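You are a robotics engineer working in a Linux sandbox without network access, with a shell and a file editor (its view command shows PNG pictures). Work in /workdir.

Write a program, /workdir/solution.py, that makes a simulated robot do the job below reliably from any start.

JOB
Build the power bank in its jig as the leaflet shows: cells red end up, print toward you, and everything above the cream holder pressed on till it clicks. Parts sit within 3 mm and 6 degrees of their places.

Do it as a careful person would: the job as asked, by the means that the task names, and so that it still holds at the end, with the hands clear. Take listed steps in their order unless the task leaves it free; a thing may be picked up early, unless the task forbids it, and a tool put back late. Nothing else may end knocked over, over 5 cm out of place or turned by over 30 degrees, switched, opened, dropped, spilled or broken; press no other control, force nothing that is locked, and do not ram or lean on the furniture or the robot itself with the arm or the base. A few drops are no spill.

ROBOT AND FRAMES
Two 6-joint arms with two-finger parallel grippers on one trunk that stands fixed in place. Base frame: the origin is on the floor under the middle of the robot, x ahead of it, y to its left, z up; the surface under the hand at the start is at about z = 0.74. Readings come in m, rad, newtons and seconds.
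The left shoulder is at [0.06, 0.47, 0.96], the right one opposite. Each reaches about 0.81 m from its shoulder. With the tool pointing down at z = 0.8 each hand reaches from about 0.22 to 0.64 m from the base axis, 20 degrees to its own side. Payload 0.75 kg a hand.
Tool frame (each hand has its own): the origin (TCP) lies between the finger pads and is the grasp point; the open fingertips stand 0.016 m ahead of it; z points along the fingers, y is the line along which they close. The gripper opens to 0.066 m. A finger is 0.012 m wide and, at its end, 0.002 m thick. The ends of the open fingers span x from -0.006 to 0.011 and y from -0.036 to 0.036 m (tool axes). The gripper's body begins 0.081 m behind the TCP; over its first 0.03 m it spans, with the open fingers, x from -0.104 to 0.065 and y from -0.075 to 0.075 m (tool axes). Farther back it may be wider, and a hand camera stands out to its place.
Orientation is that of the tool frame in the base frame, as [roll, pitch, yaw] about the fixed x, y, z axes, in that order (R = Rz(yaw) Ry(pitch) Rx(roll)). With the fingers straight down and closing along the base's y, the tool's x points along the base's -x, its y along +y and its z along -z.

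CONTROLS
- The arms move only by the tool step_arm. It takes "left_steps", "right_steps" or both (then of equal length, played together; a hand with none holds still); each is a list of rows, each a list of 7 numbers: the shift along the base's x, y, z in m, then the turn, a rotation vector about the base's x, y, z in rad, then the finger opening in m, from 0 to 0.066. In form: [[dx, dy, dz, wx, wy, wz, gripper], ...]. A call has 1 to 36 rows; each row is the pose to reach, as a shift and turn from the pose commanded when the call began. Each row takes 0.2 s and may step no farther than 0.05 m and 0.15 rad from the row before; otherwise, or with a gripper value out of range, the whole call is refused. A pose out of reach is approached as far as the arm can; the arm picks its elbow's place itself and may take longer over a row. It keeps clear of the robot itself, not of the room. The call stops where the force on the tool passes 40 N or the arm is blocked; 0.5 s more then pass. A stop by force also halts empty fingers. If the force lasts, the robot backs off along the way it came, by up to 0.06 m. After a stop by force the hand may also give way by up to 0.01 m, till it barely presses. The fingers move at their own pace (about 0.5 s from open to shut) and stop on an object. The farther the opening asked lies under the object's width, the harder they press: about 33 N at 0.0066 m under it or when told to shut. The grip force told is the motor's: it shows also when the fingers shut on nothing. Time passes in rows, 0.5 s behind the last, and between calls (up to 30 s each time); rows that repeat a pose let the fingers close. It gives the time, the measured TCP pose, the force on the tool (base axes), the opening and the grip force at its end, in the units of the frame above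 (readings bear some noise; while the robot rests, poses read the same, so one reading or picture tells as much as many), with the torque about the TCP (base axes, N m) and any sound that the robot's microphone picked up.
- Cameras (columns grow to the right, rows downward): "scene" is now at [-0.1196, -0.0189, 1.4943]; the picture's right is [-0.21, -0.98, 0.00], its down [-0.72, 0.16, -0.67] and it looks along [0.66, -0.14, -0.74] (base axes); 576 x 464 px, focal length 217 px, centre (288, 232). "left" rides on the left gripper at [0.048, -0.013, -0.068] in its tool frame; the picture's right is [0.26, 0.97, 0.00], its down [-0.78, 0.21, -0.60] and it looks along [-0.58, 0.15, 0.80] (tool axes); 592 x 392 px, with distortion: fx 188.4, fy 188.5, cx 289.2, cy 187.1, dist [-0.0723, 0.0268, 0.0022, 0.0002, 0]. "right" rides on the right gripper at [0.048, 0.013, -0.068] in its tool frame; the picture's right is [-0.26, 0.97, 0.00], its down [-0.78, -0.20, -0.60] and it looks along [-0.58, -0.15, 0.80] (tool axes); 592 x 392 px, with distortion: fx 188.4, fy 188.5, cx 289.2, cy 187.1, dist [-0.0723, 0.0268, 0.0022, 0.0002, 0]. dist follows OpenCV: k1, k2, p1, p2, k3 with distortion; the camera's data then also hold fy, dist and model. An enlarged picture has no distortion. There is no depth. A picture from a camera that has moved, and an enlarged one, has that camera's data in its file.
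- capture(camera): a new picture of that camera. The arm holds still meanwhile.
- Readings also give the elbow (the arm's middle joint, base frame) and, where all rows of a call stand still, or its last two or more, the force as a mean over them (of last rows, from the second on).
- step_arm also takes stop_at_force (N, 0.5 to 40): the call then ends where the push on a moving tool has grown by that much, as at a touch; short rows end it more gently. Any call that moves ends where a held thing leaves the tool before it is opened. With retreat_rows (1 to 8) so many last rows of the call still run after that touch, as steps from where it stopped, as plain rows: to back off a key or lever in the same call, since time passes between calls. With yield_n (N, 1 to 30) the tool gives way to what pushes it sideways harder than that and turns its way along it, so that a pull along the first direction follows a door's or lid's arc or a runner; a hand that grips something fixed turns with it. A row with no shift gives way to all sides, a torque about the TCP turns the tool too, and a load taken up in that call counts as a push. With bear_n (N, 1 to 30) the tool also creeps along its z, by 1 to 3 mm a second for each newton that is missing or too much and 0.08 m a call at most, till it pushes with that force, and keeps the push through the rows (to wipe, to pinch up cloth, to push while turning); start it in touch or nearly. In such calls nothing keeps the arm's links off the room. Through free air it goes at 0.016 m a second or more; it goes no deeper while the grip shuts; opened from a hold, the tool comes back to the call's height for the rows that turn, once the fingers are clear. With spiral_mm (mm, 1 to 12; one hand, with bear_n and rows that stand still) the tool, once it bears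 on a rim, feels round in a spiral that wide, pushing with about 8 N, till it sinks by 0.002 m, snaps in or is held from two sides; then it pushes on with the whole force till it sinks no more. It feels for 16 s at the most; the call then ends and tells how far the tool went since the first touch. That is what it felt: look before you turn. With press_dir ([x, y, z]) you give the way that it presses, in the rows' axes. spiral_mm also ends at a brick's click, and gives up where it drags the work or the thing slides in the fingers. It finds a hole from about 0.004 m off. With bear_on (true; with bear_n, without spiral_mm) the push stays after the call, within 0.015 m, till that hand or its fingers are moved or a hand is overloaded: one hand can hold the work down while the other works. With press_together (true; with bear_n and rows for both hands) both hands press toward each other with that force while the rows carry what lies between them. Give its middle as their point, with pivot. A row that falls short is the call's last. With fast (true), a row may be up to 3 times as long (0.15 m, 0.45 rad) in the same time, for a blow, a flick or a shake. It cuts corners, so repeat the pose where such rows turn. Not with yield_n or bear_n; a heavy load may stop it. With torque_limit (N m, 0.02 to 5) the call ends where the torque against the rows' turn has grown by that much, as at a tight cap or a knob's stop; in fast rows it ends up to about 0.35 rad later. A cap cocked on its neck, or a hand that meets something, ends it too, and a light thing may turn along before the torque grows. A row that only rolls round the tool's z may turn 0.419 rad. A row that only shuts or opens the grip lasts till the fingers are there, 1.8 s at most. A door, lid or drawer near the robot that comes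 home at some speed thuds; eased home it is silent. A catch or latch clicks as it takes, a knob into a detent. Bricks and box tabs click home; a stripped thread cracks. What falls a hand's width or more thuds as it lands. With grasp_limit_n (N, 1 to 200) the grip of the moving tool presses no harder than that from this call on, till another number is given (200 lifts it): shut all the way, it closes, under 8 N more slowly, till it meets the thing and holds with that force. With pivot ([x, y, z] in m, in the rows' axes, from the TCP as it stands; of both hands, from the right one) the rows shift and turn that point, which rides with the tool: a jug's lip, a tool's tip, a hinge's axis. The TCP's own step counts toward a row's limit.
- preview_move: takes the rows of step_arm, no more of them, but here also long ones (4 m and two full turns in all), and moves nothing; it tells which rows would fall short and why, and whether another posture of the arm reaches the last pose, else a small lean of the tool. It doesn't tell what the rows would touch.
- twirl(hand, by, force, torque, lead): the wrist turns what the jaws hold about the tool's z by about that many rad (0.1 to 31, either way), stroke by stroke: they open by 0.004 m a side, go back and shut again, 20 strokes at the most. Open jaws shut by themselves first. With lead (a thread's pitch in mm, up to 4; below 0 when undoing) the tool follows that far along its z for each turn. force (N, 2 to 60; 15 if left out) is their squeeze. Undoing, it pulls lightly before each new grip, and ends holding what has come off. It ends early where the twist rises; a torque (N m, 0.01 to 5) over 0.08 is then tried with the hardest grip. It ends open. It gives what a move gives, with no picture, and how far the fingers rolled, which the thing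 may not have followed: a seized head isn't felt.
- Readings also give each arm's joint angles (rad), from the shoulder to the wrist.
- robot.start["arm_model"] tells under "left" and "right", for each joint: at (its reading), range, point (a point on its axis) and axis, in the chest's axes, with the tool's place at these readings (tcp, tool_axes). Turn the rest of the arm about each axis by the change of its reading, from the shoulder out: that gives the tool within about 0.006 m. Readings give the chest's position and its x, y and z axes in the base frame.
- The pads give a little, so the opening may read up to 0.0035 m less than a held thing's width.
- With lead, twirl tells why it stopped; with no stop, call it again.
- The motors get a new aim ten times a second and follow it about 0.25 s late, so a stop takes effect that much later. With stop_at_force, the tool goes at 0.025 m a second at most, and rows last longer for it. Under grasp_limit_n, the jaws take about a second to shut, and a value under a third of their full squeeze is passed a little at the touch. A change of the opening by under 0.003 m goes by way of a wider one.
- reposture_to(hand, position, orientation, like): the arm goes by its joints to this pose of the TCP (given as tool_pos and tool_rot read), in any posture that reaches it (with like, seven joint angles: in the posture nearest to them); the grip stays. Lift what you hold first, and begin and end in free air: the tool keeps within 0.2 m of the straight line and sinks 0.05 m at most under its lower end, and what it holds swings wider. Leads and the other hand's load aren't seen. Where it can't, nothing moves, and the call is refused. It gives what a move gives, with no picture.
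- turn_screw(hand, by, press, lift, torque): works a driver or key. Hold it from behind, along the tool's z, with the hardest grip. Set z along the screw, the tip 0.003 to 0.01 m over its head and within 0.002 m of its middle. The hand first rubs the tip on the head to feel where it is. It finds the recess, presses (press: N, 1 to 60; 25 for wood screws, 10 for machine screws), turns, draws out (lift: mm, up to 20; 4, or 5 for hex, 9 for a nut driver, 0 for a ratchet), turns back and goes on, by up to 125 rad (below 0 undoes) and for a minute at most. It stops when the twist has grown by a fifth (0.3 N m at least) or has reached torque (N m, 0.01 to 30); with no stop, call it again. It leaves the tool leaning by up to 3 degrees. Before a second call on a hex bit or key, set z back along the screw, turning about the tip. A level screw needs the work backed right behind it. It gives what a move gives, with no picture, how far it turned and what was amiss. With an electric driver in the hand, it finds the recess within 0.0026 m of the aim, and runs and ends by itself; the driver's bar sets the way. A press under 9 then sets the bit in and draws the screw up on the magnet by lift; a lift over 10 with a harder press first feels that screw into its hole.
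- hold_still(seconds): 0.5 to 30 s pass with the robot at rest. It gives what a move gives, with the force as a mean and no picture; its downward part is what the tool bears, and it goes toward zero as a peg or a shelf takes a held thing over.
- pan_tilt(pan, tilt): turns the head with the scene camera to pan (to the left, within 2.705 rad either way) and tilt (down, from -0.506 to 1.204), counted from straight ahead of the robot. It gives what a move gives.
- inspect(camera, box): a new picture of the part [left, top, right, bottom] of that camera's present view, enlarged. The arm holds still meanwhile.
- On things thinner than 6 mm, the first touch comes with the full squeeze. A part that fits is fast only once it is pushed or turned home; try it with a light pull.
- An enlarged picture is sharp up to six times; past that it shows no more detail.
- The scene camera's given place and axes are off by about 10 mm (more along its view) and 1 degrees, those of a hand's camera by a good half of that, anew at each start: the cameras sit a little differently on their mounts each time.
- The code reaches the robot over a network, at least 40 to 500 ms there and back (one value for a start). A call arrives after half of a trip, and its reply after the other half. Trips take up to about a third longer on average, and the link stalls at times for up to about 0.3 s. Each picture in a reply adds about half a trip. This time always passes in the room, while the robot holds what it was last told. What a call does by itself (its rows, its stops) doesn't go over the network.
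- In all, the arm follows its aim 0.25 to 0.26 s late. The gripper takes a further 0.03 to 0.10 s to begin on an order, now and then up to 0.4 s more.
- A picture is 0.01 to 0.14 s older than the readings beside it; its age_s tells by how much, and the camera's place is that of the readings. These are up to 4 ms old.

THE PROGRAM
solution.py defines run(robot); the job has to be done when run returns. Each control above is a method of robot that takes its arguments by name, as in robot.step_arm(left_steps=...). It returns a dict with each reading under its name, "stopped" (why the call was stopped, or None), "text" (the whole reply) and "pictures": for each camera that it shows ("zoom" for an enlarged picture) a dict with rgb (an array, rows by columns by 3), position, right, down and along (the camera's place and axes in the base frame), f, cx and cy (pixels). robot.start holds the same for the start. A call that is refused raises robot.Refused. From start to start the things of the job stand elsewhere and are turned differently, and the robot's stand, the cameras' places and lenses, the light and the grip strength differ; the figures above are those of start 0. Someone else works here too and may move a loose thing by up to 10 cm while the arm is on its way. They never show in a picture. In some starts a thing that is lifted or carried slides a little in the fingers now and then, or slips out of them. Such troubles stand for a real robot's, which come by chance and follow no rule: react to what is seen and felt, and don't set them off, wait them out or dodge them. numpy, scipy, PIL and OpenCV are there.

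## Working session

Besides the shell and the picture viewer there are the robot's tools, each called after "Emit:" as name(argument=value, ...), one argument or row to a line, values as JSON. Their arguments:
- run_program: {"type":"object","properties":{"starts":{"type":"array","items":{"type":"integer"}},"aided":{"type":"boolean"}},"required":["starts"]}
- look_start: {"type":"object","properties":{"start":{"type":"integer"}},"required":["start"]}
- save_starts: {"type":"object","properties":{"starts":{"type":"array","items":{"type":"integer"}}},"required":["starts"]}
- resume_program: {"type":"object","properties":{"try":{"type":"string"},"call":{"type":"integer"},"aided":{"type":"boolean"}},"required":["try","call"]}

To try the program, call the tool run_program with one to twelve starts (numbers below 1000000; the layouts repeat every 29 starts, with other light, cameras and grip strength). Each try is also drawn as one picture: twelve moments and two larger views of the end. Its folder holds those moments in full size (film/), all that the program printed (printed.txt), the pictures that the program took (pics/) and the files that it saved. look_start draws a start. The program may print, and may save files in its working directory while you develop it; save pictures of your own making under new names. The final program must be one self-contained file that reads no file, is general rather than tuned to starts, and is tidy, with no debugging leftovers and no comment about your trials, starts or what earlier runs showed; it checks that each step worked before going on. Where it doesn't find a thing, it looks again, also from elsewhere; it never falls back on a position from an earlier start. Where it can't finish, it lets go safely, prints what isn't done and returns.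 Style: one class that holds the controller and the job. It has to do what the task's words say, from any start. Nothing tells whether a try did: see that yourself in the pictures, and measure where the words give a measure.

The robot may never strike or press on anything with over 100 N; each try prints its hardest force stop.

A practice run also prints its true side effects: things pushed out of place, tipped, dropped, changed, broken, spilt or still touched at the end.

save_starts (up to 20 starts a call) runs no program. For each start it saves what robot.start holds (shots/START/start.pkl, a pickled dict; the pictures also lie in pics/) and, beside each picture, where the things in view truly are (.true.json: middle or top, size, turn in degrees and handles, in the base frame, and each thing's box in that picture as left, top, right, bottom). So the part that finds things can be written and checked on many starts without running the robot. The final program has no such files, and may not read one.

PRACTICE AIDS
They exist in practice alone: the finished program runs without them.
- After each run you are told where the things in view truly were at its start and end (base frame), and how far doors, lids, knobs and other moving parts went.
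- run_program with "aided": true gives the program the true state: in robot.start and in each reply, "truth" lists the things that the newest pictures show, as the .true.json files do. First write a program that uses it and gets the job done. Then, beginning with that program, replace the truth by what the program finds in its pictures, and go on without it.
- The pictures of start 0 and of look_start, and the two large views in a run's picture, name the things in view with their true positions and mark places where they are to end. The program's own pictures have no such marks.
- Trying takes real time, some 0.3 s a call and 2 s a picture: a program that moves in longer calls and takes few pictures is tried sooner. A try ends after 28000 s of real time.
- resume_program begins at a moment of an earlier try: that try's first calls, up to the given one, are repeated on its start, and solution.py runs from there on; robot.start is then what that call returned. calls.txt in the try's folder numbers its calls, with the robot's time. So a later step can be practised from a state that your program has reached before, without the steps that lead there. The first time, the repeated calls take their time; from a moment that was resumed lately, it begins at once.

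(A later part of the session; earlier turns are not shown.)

```bash
cd /workdir/src; cat a_pose.py b_shapes.py; cat build.py
```

```text
"""Builds the power bank in its jig."""
from types import SimpleNamespace as Record

import cv2
import numpy as np
from scipy.optimize import least_squares
from scipy.spatial import ConvexHull
from scipy.spatial.transform import Rotation

MM = 1e-3
DEG = np.pi / 180
EYE = np.eye(4)
X, Y, Z = np.eye(3)


# ---------------------------------------------------------------- poses
# Poses are 4 x 4 matrices; most helpers also take stacks of them.

def unit(v):
    v = np.asarray(v, float)
    return v / np.maximum(np.linalg.norm(v, axis=-1, keepdims=True), 1e-12)


def turn(rotvec):
    rotvec = np.asarray(rotvec, float)
    return Rotation.from_rotvec(rotvec.reshape(-1, 3)).as_matrix().reshape(rotvec.shape + (3,))


def pose(rot=np.eye(3), at=(0, 0, 0)):
    rot, at = np.asarray(rot), np.asarray(at, float)
    m = np.zeros(np.broadcast_shapes(rot.shape[:-2], at.shape[:-1]) + (4, 4))
    m[..., :3, :3], m[..., :3, 3], m[..., 3, 3] = rot, at, 1
    return m


def inverse(m):
    back = np.swapaxes(m[..., :3, :3], -1, -2)
    return pose(back, -(back @ m[..., :3, 3:])[..., 0])


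def carry(m, points):
    """Points given in the frame of pose m, in the frame that m is given in."""
    at = m[..., None, :3, 3] if np.ndim(points) > 1 else m[..., :3, 3]
    return np.asarray(points) @ np.swapaxes(m[..., :3, :3], -1, -2) + at


def shifted(m, by):
    return pose(m[..., :3, :3], m[..., :3, 3] + by)


def nudged(m, step):
    """Pose m after a shift step[:3] and a turn step[3:] about its own origin."""
    return pose(turn(step[..., 3:]) @ m[..., :3, :3], m[..., :3, 3] + step[..., :3])


def offset(a, b):
    """The step with which nudged() takes pose a to pose b."""
    rot = b[..., :3, :3] @ np.swapaxes(a[..., :3, :3], -1, -2)
    rotvec = Rotation.from_matrix(rot.reshape(-1, 3, 3)).as_rotvec().reshape(rot.shape[:-1])
    return np.concatenate([b[..., :3, 3] - a[..., :3, 3], rotvec], axis=-1)


def box_corners(middle, half):
    return np.asarray(middle) + np.asarray(half) * (2 * np.mgrid[:2, :2, :2].reshape(3, -1).T - 1)


def spread(shift, angle):
    """The covariance of a pose from the standard deviations of its place and its turn."""
    return np.diag(np.square(np.r_[np.broadcast_to(shift, 3), np.broadcast_to(angle, 3)]))


def about(cover, m, centre):
    """A covariance of shifts and turns about a centre, as one about the origin of pose m."""
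    lever = np.eye(6)
    lever[:3, 3:] = np.cross(np.eye(3), m[:3, 3] - centre).T
    return lever @ cover @ lever.T


def turned(cover, rot):
    """A covariance given in the axes rot, in the axes that rot is given in."""
    both = np.kron(np.eye(2), rot)
    return both @ cover @ both.T
# ---------------------------------------------------------------- shapes
# A shape is put together from pieces, given in millimetres. Its edge samples hold a point, a
# tangent, the normals of the two faces that meet there and the radius by which the edge is rounded.
# Its solids are convex hulls, each of one colour but for some patches.

FACES = 12
# A paint's tint (log red / green, log blue / green) at its palest and its fullest, the tint's scatter,
# the least and the greatest log brightness, and how often it turns up unexpectedly.
PAINT = dict(mat=(-0.17, 0.09, -0.38, 0.24, 0.03, 4.15, 4.9, 0.03), table=(0.07, -0.19, 0.10, -0.27, 0.025, 4.45, 5.15, 0.03),
             grey=(0, -0.01, -0.05, 0.02, 0.025, 3.7, 4.7, 0.03), black=(0.02, -0.06, -0.04, 0.02, 0.025, 2.9, 4.5, 1),
             slate=(-0.10, 0.05, -0.26, 0.17, 0.03, 3.0, 4.4, 1), silver=(0.02, -0.06, -0.05, 0.03, 0.04, 4.0, 5.6, 0.3),
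             white=(0.02, -0.06, -0.05, 0.03, 0.025, 4.7, 5.7, 1), cream=(0.02, -0.11, 0.04, -0.17, 0.02, 4.85, 5.5, 1),
             teal=(-0.22, -0.08, -0.78, -0.09, 0.045, 3.7, 5.0, 1), red=(0.3, -0.07, 1.1, -0.16, 0.055, 3.7, 5.0, 1),
             green=(-0.11, -0.1, -0.85, -0.47, 0.045, 3.5, 5.1, 1), orange=(0.35, -0.35, 0.75, -1.1, 0.07, 3.6, 5.1, 1),
             gold=(0.1, -0.4, 0.2, -0.9, 0.06, 4.0, 5.5, 0.3), azure=(-0.45, 0.3, -0.8, 0.5, 0.05, 4.4, 5.2, 0.3))
COLOURS = tuple(PAINT)
PAINTS, RARITY = np.float32(list(PAINT.values()))[:, :-1], np.float32(list(PAINT.values()))[:, -1]
WONT = np.float32([2, 1.2] + [5] * (len(COLOURS) - 2))
MAT_COLOUR = np.float32([66, 90, 105])
MAY_LOOK = dict(silver=("white", "black", "grey", "cream"), white=("cream", "silver"), cream=("white",), black=("grey",), grey=("black", "silver"), slate=("black",))
BRIGHT = [name not in ("mat", "table", "grey", "black", "slate", "silver") for name in COLOURS]
KINSHIP = np.float32([[a == b or b in MAY_LOOK.get(a, ()) for a in COLOURS] for b in COLOURS])


def count(length, step):
    return max(2, int(round(length / step)))


def samples(points, tangent, n1, n2, radius=0.0, side=0.0):
    rows = np.zeros((len(points), 14))
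    rows[:, 0:3], rows[:, 3:6], rows[:, 6:9], rows[:, 9:12] = np.asarray(points) * MM, tangent, n1, n2
    rows[:, 12], rows[:, 13] = radius * MM, side
    return rows


def line(a, b, n1, n2, radius=0.0, side=0.0):
    a, b = np.array(a, float), np.array(b, float)
    length = np.linalg.norm(b - a)
    n = count(length, max(1.5, 0.35 * length ** 0.6))
    along = (np.arange(n)[:, None] + 0.5) / n
    return samples(a + along * (b - a), unit(b - a), n1, n2, radius, side)


def ring(x, y, z, radius, axial, radial, rounding=0.0):
    n = count(2 * np.pi * radius, 1.2 + 0.15 * radius)
    angle = 2 * np.pi * (np.arange(n) + 0.5) / n
    out = np.c_[np.cos(angle), np.sin(angle), np.zeros(n)]
    return samples([x, y, z] + radius * out, np.cross(Z, out), axial * Z, radial * out if radial else axial * Z, rounding)


def solid(corners, colour, rounding=0.0):
    corners = np.array(corners, float) * MM
    planes = np.unique(ConvexHull(corners).equations.round(7), axis=0)
    planes = np.vstack([planes] + [planes[:1]] * (FACES - len(planes)))
    return Record(corners=corners, planes=planes, colour=colour, inset=(0.1 + 0.35 * rounding) * MM)


def around(middle, width):
    return middle - width / 2, middle + width / 2


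def both_sides(near, far):
    return (near, far), (-far, -near)


def spans_of(*spans):
    """Spans as pairs of ends; a single number is a width about 0."""
    return np.array([around(0, s) if np.isscalar(s) else s for s in spans], float)


def patch(x, y, z, colour, round_one=False):
    """A stretch of the surface that has another colour, or none because it is a hole."""
    return [Record(spans=spans_of(x, y, z) * MM, colour=colour, order=2 if round_one else np.inf)]


def box(x, y, z, colour, rounding=0.0):
    spans, edges = spans_of(x, y, z), []
    for axis in range(3):
        i, j = (axis + 1) % 3, (axis + 2) % 3
        for si in (-1, 1):
            for sj in (-1, 1):
                ends = np.zeros((2, 3))
                ends[:, axis] = spans[axis] + [rounding, -rounding]
                ends[:, i] = spans[i, max(si, 0)] - si * rounding
                ends[:, j] = spans[j, max(sj, 0)] - sj * rounding
                edges.append(line(*ends, si * np.eye(3)[i], sj * np.eye(3)[j], rounding))
    corners = [(a, b, c) for a in spans[0] for b in spans[1] for c in spans[2]]
    return edges + [solid(corners, colour, rounding)]


def rod(x, y, z, diameter, colour, rounding=0.0, ends=(-1, 1)):
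    """An upright cylinder; ends tells which of its rims make an edge."""
    r = diameter / 2
    low, high = z[0] + rounding, z[1] - rounding
    parts = [line((x, y, low), (x, y, high), 0, 0, r, side) for side in (-1, 1)]
    parts += [ring(x, y, high if end > 0 else low, r - rounding, end, 1, rounding) for end in ends]
    angle = np.arange(10) * np.pi / 5
    return parts + [solid([(x + r * np.cos(a), y + r * np.sin(a), h) for a in angle for h in z], colour, rounding)]


def bore(x, y, z, diameter, facing=1):
    return [ring(x, y, z, diameter / 2, facing, -1)] + patch(around(x, diameter), around(y, diameter), around(z, 0.6), None, True)


def disc(z, diameter, colour):
    """A round patch of colour on a top face."""
    return [ring(0, 0, z, diameter / 2, 1, 0)] + patch(diameter, diameter, around(z, 0.6), colour, True)


def window(x, y, z, width, depth, facing=1, colour=None):
    """A square opening, or a patch of colour, in a level face."""
    w, d = width / 2, depth / 2
    return ([line((x - w, y + s * d, z), (x + w, y + s * d, z), facing * Z, -s * Y) for s in (-1, 1)]
            + [line((x + s * w, y - d, z), (x + s * w, y + d, z), facing * Z, -s * X) for s in (-1, 1)]
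            + patch(around(x, width), around(y, depth), around(z, 0.8), colour))


def shape(*pieces):
    items = [item for piece in pieces for item in piece]
    solids, patches = ([item for item in items if hasattr(item, key)] for key in ("planes", "spans"))
    edges = [item for item in items if isinstance(item, np.ndarray)]
    planes = np.array([s.planes for s in solids])
    inner = planes.copy()
    inner[..., 3] += np.array([[s.inset] for s in solids])
    corners = np.array([np.resize(s.corners, (2 * FACES, 3)) for s in solids])
    low, high = corners.min((0, 1)), corners.max((0, 1))
    return Record(edges=np.vstack([np.zeros((0, 14))] + edges), solids=solids, patches=patches, planes=planes, inner=inner,
                  corners=corners, middle=(low + high) / 2, size=high - low)


def surface(body, n):
    """About n points spread over a shape's surface, with their normals and colours and the area that each stands for."""
    hulls = [ConvexHull(s.corners) for s in body.solids]
    triangles = np.vstack([hull.points[hull.simplices] for hull in hulls])
    normals = np.vstack([hull.equations[:, :3] for hull in hulls])
    colours = np.array([s.colour for s, hull in zip(body.solids, hulls) for _ in hull.simplices], object)
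    areas = np.cumsum(np.linalg.norm(np.cross(*np.moveaxis(triangles[:, 1:] - triangles[:, :1], 1, 0)), axis=1) / 2)
    which = np.searchsorted(areas, (np.arange(n) + 0.5) / n * areas[-1])
    shares = np.outer(np.arange(n), [0.7548776662, 0.5698402910]) % 1
    shares = np.where(shares.sum(1, keepdims=True) > 1, 1 - shares, shares)
    points = (np.c_[1 - shares.sum(1), shares][:, None] @ triangles[which])[:, 0]
    normals, colours = normals[which], colours[which]
    for each in body.patches:
        where = np.abs(points - each.spans.mean(1)) / np.ptp(each.spans, axis=1) * 2
        colours[(np.linalg.norm(where[:, :2], each.order, axis=1) < 1) & (where[:, 2] < 1)] = each.colour
    keep = (distances(points + 0.2 * MM * normals, placed((body, EYE))) > 0) & colours.astype(bool)
    return Record(points=points[keep], normals=normals[keep], colours=np.array([COLOURS.index(c) for c in colours[keep]]), area=areas[-1] / n)


def joined(*bodies):
    """One shape out of some (shape, pose) pairs."""
    edges, solids = [], []
    for body, m in bodies:
        rows = body.edges.copy()
        rows[:, :12] = (rows[:, :12].reshape(-1, 3) @ m[:3, :3].T).reshape(-1, 12)
        rows[:, :3] += m[:3, 3]
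        edges.append(rows)
        solids += [Record(corners=carry(m, s.corners), planes=planes, colour=s.colour, inset=s.inset)
                   for s, planes in zip(body.solids, placed((body, m)).planes)]
    return shape(edges, solids)


def placed(*bodies):
    """The solids of some (shape, pose) pairs, with the boxes that bound them."""
    planes, corners = [np.zeros((0, FACES, 4))], [np.zeros((0, 2 * FACES, 3))]
    for body, m in bodies:
        normals = body.planes[..., :3] @ m[:3, :3].T
        planes.append(np.dstack([normals, body.planes[..., 3] - normals @ m[:3, 3]]))
        corners.append(carry(m, body.corners))
    corners = np.vstack(corners)
    return Record(planes=np.vstack(planes), low=corners.min(1), high=corners.max(1))


def distances(points, solids, cap=25 * MM):
    """How far each point is at least from the solids (negative inside), up to cap."""
    flat = points.reshape(-1, 3).astype(np.float32)
    out = np.full(len(flat), cap, np.float32)
    order = np.flatnonzero(flat[:, 2] < solids.high[:, 2].max(initial=-1) + cap)
    order = order[np.argsort(flat[order, 0])]
    x, y, z = columns = np.ascontiguousarray(flat[order].T)
    for planes, low, high in zip(solids.planes.astype(np.float32), solids.low - cap, solids.high + cap):
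        span = slice(*np.searchsorted(x, np.float32([low[0], high[0]])))
        near = span.start + np.flatnonzero((y[span] > low[1]) & (y[span] < high[1]) & (z[span] > low[2]) & (z[span] < high[2]))
        if len(near):
            depth = (planes[:, :3] @ columns[:, near] + planes[:, 3:]).max(0)
            out[order[near]] = np.minimum(out[order[near]], depth)
    return out.reshape(points.shape[:-1])


def hidden(points, eye, planes):
    """Which points have one of these convex solids between them and the eye."""
    if not len(planes) or not len(points):
        return np.zeros(len(points), bool)
    flat = planes.reshape(-1, 4).astype(np.float32)
    near = (flat[:, :3] @ points.T.astype(np.float32) + flat[:, 3:]).reshape(len(planes), FACES, -1)
    far = (flat[:, :3] @ eye.astype(np.float32) + flat[:, 3]).reshape(len(planes), FACES, 1)
    with np.errstate(divide="ignore", invalid="ignore"):
        cut = near / (near - far)
    enter = np.where(near > 0, np.where(far > 0, 2, cut), 0).max(1)
    leave = np.where((near <= 0) & (far > 0), cut, 1).min(1)
    return (enter < leave).any(0)
import sys,glob
def source(extra=()):
    out=''
    for f in sorted(glob.glob('/workdir/src/[a-z]_*.py'))+list(extra):
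        t=open(f).read().rstrip('\n')+'\n'
        out+=('' if not out else '\n' if t.startswith('    ') else '\n\n')+t
    return out
if __name__=='__main__':
    open('/workdir/solution.py','w').write(source(sys.argv[1:]))
```

```bash
cd /workdir/src; cat c_vision.py c_zcolour.py
```

```text
# ---------------------------------------------------------------- pictures

def picture(data):
    """A reply's picture without distortion, with its camera's pose as told and its edge strengths."""
    rgb = np.ascontiguousarray(data["rgb"], np.uint8)
    f, cx, cy = data["f"], data["cx"], data["cy"]
    if "dist" in data:
        lens = np.array([[f, 0, cx], [0, data.get("fy", f), cy], [0, 0, 1]])
        rgb = cv2.undistort(rgb, lens, np.array(data["dist"]), None, np.array([[f, 0, cx], [0, f, cy], [0, 0, 1]]))
    axes = Rotation.from_matrix(np.column_stack([data["right"], data["down"], data["along"]])).as_matrix()
    smooth = cv2.GaussianBlur(rgb.astype(np.float32), (0, 0), 0.8)
    gx, gy = cv2.Scharr(smooth, -1, 1, 0) / 32, cv2.Scharr(smooth, -1, 0, 1) / 32
    level = cv2.GaussianBlur(smooth.mean(2), (0, 0), 5)
    tensor = np.dstack([(gx * gx).mean(2), (gx * gy).mean(2), (gy * gy).mean(2), level])
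    grain = float(np.sqrt(np.median(tensor[::3, ::3, 0] + tensor[::3, ::3, 2])))
    return Record(rgb=rgb, smooth=smooth, tensor=tensor, grain=grain, f=f, centre=np.array([cx, cy]),
                  size=np.array(rgb.shape[1::-1]), pose=pose(axes, data["position"]), cover=np.zeros((6, 6)),
                  blockers=np.zeros((0, FACES, 4)), maps={}, gain=np.ones(3, np.float32), expected=np.zeros(rgb.shape[:2], np.uint16))


def project(pic, points):
    local = (np.asarray(points) - pic.pose[:3, 3]) @ pic.pose[:3, :3]
    depth = np.maximum(local[..., 2], 1e-3)
    return pic.centre + pic.f * local[..., :2] / depth[..., None], depth


def in_view(pic, pixels, border=2):
    return ((pixels > border) & (pixels < pic.size - 1 - border)).all(-1)


def ray_to_level(pic, pixels, z):
    ways = np.insert((np.asarray(pixels) - pic.centre) / pic.f, 2, 1, axis=-1) @ pic.pose[:3, :3].T
    return pic.pose[:3, 3] + ways * ((z - pic.pose[2, 3]) / np.minimum(ways[..., 2], -1e-3))[..., None]


def lookup(image, pixels):
    pixels = pixels.astype(np.float32)
    grid = pixels.reshape(len(pixels), -1, 2)
    values = cv2.remap(image, grid[..., 0], grid[..., 1], cv2.INTER_LINEAR, borderMode=cv2.BORDER_REPLICATE)
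    return values.reshape(pixels.shape[:-1] + image.shape[2:])


def edge_points(body, eye):
    """Where a shape's edge samples appear from an eye in its own frame, and which of them face it."""
    e = body.edges
    core, tangent, n1, n2, radius, side = e[:, :3], e[:, 3:6], e[:, 6:9], e[:, 9:12], e[:, 12:13], e[:, 13]
    sight = unit(eye - core)
    a, b = (n1 * sight).sum(1), (n2 * sight).sum(1)
    across = np.cross(tangent, sight)
    sine = np.linalg.norm(across, axis=1)
    across = unit(across)
    across *= np.where(side != 0, side, np.sign((across * (n1 + n2)).sum(1)))[:, None]
    rim = (side != 0) | (a * b < 0)
    out = np.where(rim[:, None], across, unit(n1 + n2))
    shown = ((side != 0) | (np.maximum(a, b) > 0.08)) & (sine > 0.2)
    return core + radius * out, out, shown, rim


def outline(body, m, pic):
    """The edge samples of a shape at pose m that the picture shows."""
    eye = carry(inverse(m), pic.pose[:3, 3])
    local, out, shown, rim = edge_points(body, eye)
    points = carry(m, local)
    pixels, depth = project(pic, points)
    index = np.flatnonzero(shown & in_view(pic, pixels) & (depth > 0.015))
    index = index[~hidden(local[index] + 0.1 * MM * out[index], eye, body.inner)]
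    index = index[~hidden(points[index], pic.pose[:3, 3], pic.blockers)]
    along = unit(project(pic, carry(m, local[index] + MM * body.edges[index, 3:6]))[0] - pixels[index])
    return Record(index=index, local=local[index], points=points[index], pixels=pixels[index], depth=depth[index],
                  normals=np.c_[-along[:, 1], along[:, 0]], rim=rim[index])


def edge_strength(pic, tensor, nx, ny):
    """The gradient along a direction, and how surely (0 to 1) that is an edge."""
    xx, xy, yy, level = np.moveaxis(tensor, -1, 0)
    along = np.maximum(nx * nx * xx + 2 * nx * ny * xy + ny * ny * yy, 0)
    clean = np.sqrt(np.maximum(along - 2.5 * np.maximum(xx + yy - along, 0), 0))
    excess = np.maximum(clean - 1.2 * pic.grain, 0)
    return np.sqrt(along), excess / (excess + 0.8 + 0.02 * level)


def edge_candidates(pic, seen, reach):
    """For each sample, the offsets along its normal at which the picture has an edge, and their weights."""
    steps = np.arange(-reach - 1, reach + 2)
    normal = seen.normals[:, None]
    spots = seen.pixels[:, None] + steps[:, None] * normal
    aside = 1.3 * normal[..., ::-1] * [1, -1]
    tensor = sum(lookup(pic.tensor, spots + s * aside) for s in (-1, 0, 1)) / 3
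    slope, sure = edge_strength(pic, tensor, normal[..., 0], normal[..., 1])
    before, middle, after = slope[:, :-2], slope[:, 1:-1], slope[:, 2:]
    peak = (middle >= before) & (middle > after) & in_view(pic, spots[:, 1:-1])
    fine = np.clip(0.5 * (after - before) / np.maximum(2 * middle - before - after, 1e-6), -0.5, 0.5)
    return steps[1:-1] + fine, np.where(peak, sure[:, 1:-1], 0)


def nearest_edges(offsets, weights, expected, width):
    score = weights ** 2 / (1 + ((offsets - expected[:, None]) / width) ** 2)
    rows, best = np.arange(len(score)), score.argmax(1)
    return offsets[rows, best], weights[rows, best]


def illusion(body, m, pic):
    """The covariance by which a shape may seem to be off: the camera's pose and the shape's size are not exact."""
    sight = np.r_[(carry(m, body.middle) - pic.pose[:3, 3]) * 0.12 * MM / np.median(body.size), 0, 0, 0]
    return about(pic.cover, m, np.zeros(3)) + np.outer(sight, sight)


def fit(body, start, pic, cover, slack=3 * MM, anchor=None):
    """Refines a shape's pose until its edges lie on those of the picture.

    cover is the covariance of the anchor pose (the start, if none is given); slack is how far off
    the start may be. The result holds the pose as it seems, and what follows for the true pose."""
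    anchor = start if anchor is None else anchor
    m, prior = start, np.linalg.inv(cover + illusion(body, anchor, pic))
    for reach in (slack, slack / 2, min(slack / 4, 0.6 * MM)):
        seen = outline(body, m, pic)
        if len(seen.index) < 6:
            return Record(pose=anchor, seems=anchor, match=0.0, cover=cover, seen=0)
        pixels = max(reach * pic.f / np.median(seen.depth), 1.6)
        candidates = edge_candidates(pic, seen, int(min(1.5 * pixels + 2, 45)))
        for narrow in (1.0, 0.7, 0.5, 0.4):
            points = carry(m, seen.local)
            now, depth = project(pic, points)
            moved = ((now - seen.pixels) * seen.normals).sum(1)
            width = max(narrow * pixels, 0.8)
            found, sure = nearest_edges(*candidates, moved, width)
            miss = found - moved
            slant = ((now - pic.centre) / pic.f * seen.normals).sum(1)
            pull = np.c_[seen.normals, -slant] @ pic.pose[:3, :3].T * (pic.f / depth)[:, None]
            rows = np.c_[pull, np.cross(points - m[:3, 3], pull)]
            noise = 0.5 ** 2 + (0.12 * MM * pic.f / depth) ** 2
            weight = sure * np.where(seen.rim, 1, 0.5) / (1 + (miss / width) ** 2) ** 2 / noise / max(1, len(miss) / 60)
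            information = prior + rows.T @ (rows * weight[:, None])
            m = nudged(m, np.linalg.solve(information, prior @ offset(m, anchor) + rows.T @ (weight * miss)))
    share = cover @ prior
    return Record(pose=nudged(anchor, share @ offset(anchor, m)), seems=m, seen=len(miss),
                  match=float(np.mean(np.minimum(2 * sure, 1) * np.exp(-0.125 * miss ** 2 / noise))),
                  cover=cover - share @ cover + share @ np.linalg.inv(information) @ share.T)


def edge_maps(pic, shrink):
    """Edge sureness in eight directions, at 1 / shrink of the picture's size."""
    if not pic.maps:
        angles = np.arange(8, dtype=np.float32) * np.float32(np.pi / 8)
        pic.maps[1] = [edge_strength(pic, pic.tensor, np.cos(a), np.sin(a))[1] for a in angles]
    if shrink not in pic.maps:
        kernel = np.ones((shrink | 1, shrink | 1), np.uint8)
        maps = np.array([cv2.blur(cv2.dilate(m, kernel), kernel.shape)[::shrink, ::shrink] for m in pic.maps[1]])
        pic.maps[shrink] = np.pad(maps, ((0, 0), (1, 1), (1, 1)), constant_values=0.2)
    return pic.maps[shrink]


def search(body, start, pic, cover, tries=1500):
    """Poses, best first, whose edges match the picture; cover is the covariance of the start's error."""
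    seen = outline(body, start, pic)
    if len(seen.index) < 6:
        return [start]
    every = slice(None, None, max(1, len(seen.index) // 110))
    points, normals = seen.points[every], seen.normals[every]
    way = np.round(np.arctan2(normals[:, 1], normals[:, 0]) * 8 / np.pi).astype(int) % 8
    values, vectors = np.linalg.eigh(cover)
    root = vectors * np.sqrt(np.maximum(values, 0))
    random = np.random.default_rng(0)
    arms = ((points - start[:3, 3]) @ pic.pose[:3, :3]).astype(np.float32)
    origin = (start[:3, 3] - pic.pose[:3, 3]) @ pic.pose[:3, :3]

    def pixels_after(draws):
        steps = (draws @ root.T).reshape(-1, 2, 3) @ pic.pose[:3, :3]
        local = turn(steps[:, 1]).astype(np.float32) @ arms.T + (origin + steps[:, 0]).astype(np.float32)[..., None]
        return local[:, :2] / np.maximum(local[:, 2:], 1e-3) * np.float32(pic.f) + pic.centre.astype(np.float32)[:, None]

    blur = np.sqrt(np.median(np.square(pixels_after(np.eye(6)) - seen.pixels[every].T).sum((0, 1))))
    best, scale = np.zeros((1, 6)), 1.2
    for _ in range(4):
        shrink = int(min((2, 3, 5, 8), key=lambda s: abs(s - blur * scale / 4)))
        draws = np.vstack([best, best[random.integers(len(best), size=tries)] + scale * random.normal(size=(tries, 6))])
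        maps = edge_maps(pic, shrink)
        col, row = np.moveaxis((pixels_after(draws) / shrink + 1.5).astype(np.int32), 1, 0)
        score = maps[way, np.clip(row, 0, maps.shape[1] - 1), np.clip(col, 0, maps.shape[2] - 1)].mean(1)
        best = draws[np.argsort(0.003 * np.square(draws).sum(1) - score)[:25]]
        if blur * scale < 4:
            break
        scale, tries = 0.4 * scale, max(tries // 2, 400)
    spots, kept = pixels_after(best), []
    for i in range(len(best)):
        if all(np.abs(spots[i] - spots[k]).mean() > 2.5 for k in kept):
            kept.append(i)
    return [nudged(start, root @ best[i]) for i in kept[:3]]


def locate(body, start, pic, cover, tries=1500):
    """Searches about the start for the shape in the picture and fits it there."""
    slack = 5 * min(np.linalg.norm(carry(start, body.middle) - pic.pose[:3, 3]), 0.3) / pic.f
    guesses = search(body, start, pic, cover + illusion(body, start, pic), tries)
    return max((fit(body, m, pic, cover, slack, start) for m in guesses), key=lambda found: found.match)
# ---------------------------------------------------------------- colours

def likeness(rgb):
    """How likely each paint is to look like these white-balanced colours."""
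    logs = np.log(rgb + 8)[..., None, :]
    tint, light = logs[..., ::2] - logs[..., 1:2], logs.mean(-1)
    pale, full, width, dark, bright = PAINTS[:, :2], PAINTS[:, 2:4], *PAINTS[:, 4:].T
    length = np.linalg.norm(full - pale, axis=1)
    along = np.clip(((tint - pale) * (full - pale)).sum(-1) / length ** 2, 0, 1)
    off = np.square(tint - pale - along[..., None] * (full - pale)).sum(-1) / width ** 2 + np.square((light - np.clip(light, dark, bright)) / 0.1)
    return (1 + off / 8) ** -5 / (2.5 * width * (length + 2.5 * width) * (bright - dark + 0.25))


def expect(pic, body, m, anything=False):
    """Marks the colours that a known shape gives to the picture."""
    extra = {each.colour for each in body.patches} - {None}
    for piece, corners in zip(body.solids, carry(m, body.corners)):
        depth = (corners - pic.pose[:3, 3]) @ pic.pose[:3, 2] - 0.01
        front, behind = corners[depth > 0], corners[depth <= 0]
        if len(front):
            share = depth[depth > 0, None] / (depth[depth > 0, None] - depth[depth <= 0])
            cuts = front[:, None] + share[..., None] * (behind - front[:, None])
            pixels = project(pic, np.vstack([front, cuts.reshape(-1, 3)]))[0]
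            names = COLOURS if anything else {piece.colour} | extra
            names = set(names).union(*[MAY_LOOK.get(name, ()) for name in names])
            hull = cv2.convexHull(pixels.astype(np.int32))
            mask = cv2.polylines(cv2.fillConvexPoly(np.zeros_like(pic.expected), hull, 1), [hull], True, 1, 5)
            pic.expected |= mask * np.uint16(sum(1 << COLOURS.index(name) for name in names))


def evidence(pic, pixels, like=None):
    """For each paint, from 1 where a pixel shows it unexpectedly to below 0 where it shows the bare mat or table."""
    like = likeness(lookup(pic.smooth, pixels) * pic.gain) if like is None else like
    col, row = np.moveaxis(np.clip(pixels.round().astype(int), 0, pic.size - 1), -1, 0)
    known = (pic.expected[row, col][..., None] >> np.arange(len(COLOURS), dtype=np.uint16)) & 1
    share = like * np.where(known, WONT, RARITY)
    share /= share.sum(-1, keepdims=True) + 0.15
    return (np.minimum((share * (1 - known)) @ KINSHIP, 1) - 0.6 * share[..., :2].sum(-1, keepdims=True)) * in_view(pic, pixels, 0)[..., None]


def showing(part, m, pic, blocked=True):
    """The pixels and colours of the part's surface in a picture, and the share of its usual size that each stands for."""
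    skin, eye = part.skin, carry(inverse(m), pic.pose[:3, 3])
    facing = (unit(eye - skin.points) * skin.normals).sum(1)
    index = np.flatnonzero(facing > 0.1)
    index = index[~hidden(skin.points[index] + 0.2 * MM * skin.normals[index], eye, part.shape.inner)]
    if blocked:
        index = index[~hidden(carry(m, skin.points[index]), pic.pose[:3, 3], pic.blockers)]
    return project(pic, carry(m, skin.points[index]))[0], skin.colours[index], facing[index] * 4 / len(skin.points)


def agreement(part, m, pic):
    """How well the picture's colours bear out the part at this pose (about 1 at best), and how much of it is in view."""
    pixels, colours, shares = showing(part, m, pic)
    if not len(shares):
        return 0.0, 0.0
    return float(evidence(pic, pixels)[np.arange(len(shares)), colours] @ shares), float(in_view(pic, pixels) @ shares)


def halo(part, m, pic):
    """The share of the picture just outside the part's outline that shows some bright thing not accounted for."""
    pixels, depth = project(pic, carry(m, part.points))
    hull = cv2.convexHull(pixels.astype(np.float32))[:, 0]
    ends = np.vstack([hull, hull[:1]])
    lengths = np.r_[0, np.cumsum(np.linalg.norm(np.diff(ends, axis=0), axis=1))]
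    rim = np.transpose([np.interp(np.arange(60) / 60 * lengths[-1], lengths, column) for column in ends.T])
    outward = unit((np.roll(rim, -1, 0) - np.roll(rim, 1, 0))[:, ::-1] * [1, -1])
    return float(np.maximum(evidence(pic, rim + outward * (2 + 1.5 * MM * pic.f / depth.mean()))[:, BRIGHT].max(1), 0).mean())


def ground(points):
    """The height of the mat or the table under each point."""
    mat = MAT.corners[0, :, :2]
    return TABLE * ((points[..., :2] < mat.min(0)) | (points[..., :2] > mat.max(0))).any(-1)


def laid(part, attitudes, pic, pixels):
    """The part lying in these attitudes with its middle at these pixels."""
    points = carry(attitudes, part.points) - carry(attitudes, part.middle)[:, None]
    middles = ray_to_level(pic, pixels, TABLE / 2 - points[..., 2].min(1))
    for _ in range(2):
        middles = ray_to_level(pic, pixels, (ground(middles[:, None] + points) - points[..., 2]).max(1))
    return shifted(attitudes, middles - carry(attitudes, part.middle))


def apart(part, a, b):
    """The least angle between two poses of a part, given that it looks alike after its turns."""
    return np.arccos(np.clip((((a @ part.turns)[..., :3, :3] * b[..., None, :3, :3]).sum((-1, -2)).max(-1) - 1) / 2, -1, 1))


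def blob(grid, colour, size, tried):
    """The strongest patch of a colour and size in a picture's grid, away from the places already tried."""
    pic = grid.pic
    sharp = pic.f / np.median(project(pic, grid.spots[::20, ::20])[1])
    shown = np.maximum(evidence(pic, grid.pixels, grid.like)[..., COLOURS.index(colour)], 0) * grid.near
    blur = cv2.GaussianBlur(shown, (0, 0), 0.1 * size * sharp, borderType=cv2.BORDER_CONSTANT)
    for spot in tried:
        blur[np.linalg.norm(grid.spots - spot, axis=2) < 0.5 * size + 0.01] = 0
    at = np.unravel_index(blur.argmax(), blur.shape)
    return blur[at], pic, grid.pixels[at], grid.spots[at]


def guesses(part, pic, pixel, most=6):
    """Poses of the part, all unlike, that fit the colours about a pixel best."""
    poses = laid(part, part.attitudes, pic, pixel)
    step = part.size.max() / 24 * pic.f / project(pic, poses[0, :3, 3])[1]
    fine = np.moveaxis(np.mgrid[-62:62, -62:62][::-1], 0, -1) / 2 + 0.25
    maps = evidence(pic, pixel + step * fine).reshape(62, 2, 62, 2, -1).mean((1, 3))
    shifts = np.mgrid[-10:11, -10:11].reshape(2, -1).T
    scores, best = np.zeros(len(poses)), np.zeros((len(poses), 2))
    for i, m in enumerate(poses):
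        pixels, colours, shares = showing(part, m, pic, False)
        col, row = np.clip(((pixels - pixel) / step + 31).astype(int), 10, 51).T
        table = shares @ maps.take(((row * 62 + col) * len(COLOURS) + colours)[:, None] + shifts @ [1, 62] * len(COLOURS))
        scores[i], best[i] = table.max(), shifts[table.argmax()]
    poses, kept = laid(part, part.attitudes, pic, pixel + step * best), []
    for i in np.argsort(-scores):
        if len(kept) < most and scores[i] > max(0.5 * scores.max(), 0.1) and (apart(part, poses[i], poses[kept]) > 20 * DEG).all():
            kept.append(i)
    return poses[kept]


def judge(part, m, pics, cover):
    """Fits a rough pose to some pictures in turn, and scores it by their edges and colours."""
    scores, weights = [0], [0.02]
    cover = about(cover, m, carry(m, part.middle))
    for pic in pics:
        found = locate(part.shape, m, pic, cover, 500)
        colour, seen = agreement(part, found.seems, pic)
        if seen > 0.15 and found.seen:
            weights.append(min(seen, 0.6) * (1 if pic.name == "scene" else 2))
            scores.append(found.match + colour / max(seen, 0.6) ** 0.5 - halo(part, found.seems, pic))
            if found.match > 0.4:
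                m, cover = found.pose, found.cover + spread(0.3 * MM, 0.01)
    score = np.average(scores, weights=weights) - 0.2 * (part.name == "board" and m[2, 2] < 0)
    return Record(part=part, pose=m, cover=cover, score=score, seen=sum(weights), mishaps=0, seated=False, faced=False)


def identify(part, pics, pixel):
    """The part's best pose at a pixel of the first picture."""
    cover = spread([0.04 * part.size.max() + MM] * 2 + [3 * MM], [0.08, 0.08, 0.1])
    options = [judge(part, m, pics, cover) for m in guesses(part, pics[0], pixel)]
    best = max(options, key=lambda option: option.score, default=Record(part=part, score=-np.inf))
    if options and len(part.turns) == 1:
        options.append(judge(part, best.pose @ HALF_TURN, pics, spread(MM, 0.03)))
    return max(options, key=lambda option: option.score, default=best)


def face_colours(pic, m, points, normal):
    """The colours at points of a face of something at pose m, if the picture shows them well."""
    points, eye = carry(m, points), pic.pose[:3, 3]
    pixels = project(pic, points)[0]
    seen = in_view(pic, pixels) & (unit(eye - points) @ m[:3, :3] @ normal > 0.3) & ~hidden(points, eye, pic.blockers)
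    return lookup(pic.smooth, pixels[seen]) + 8 if seen.mean() > 0.6 else None


def faces_right(part, m, pic):
    """Whether the shell's print or the display's stripe is where pose m has it; None if the picture doesn't tell."""
    if part is DISPLAY:
        both = [face_colours(pic, each, STRIPE, Z) for each in (m, m @ HALF_TURN)]
        blues = [np.median(np.log(colours[:, 2] / colours[:, 0])) for colours in both if colours is not None]
        print("   blues", np.round(blues, 2))  #D
        return blues[0] > blues[1] if len(blues) == 2 and np.ptp(blues) > 0.25 else None
    for each in (m, m @ HALF_TURN):
        colours = face_colours(pic, each, PRINT, -Y)
        if colours is not None:
            light = np.log(colours.mean(1))
            contrast = np.percentile(np.abs(light[3:] - light[:-3]), 85)
            print("   contrast %.3f" % contrast)  #D
            return (contrast > 0.1) == (each is m)
    return None
```

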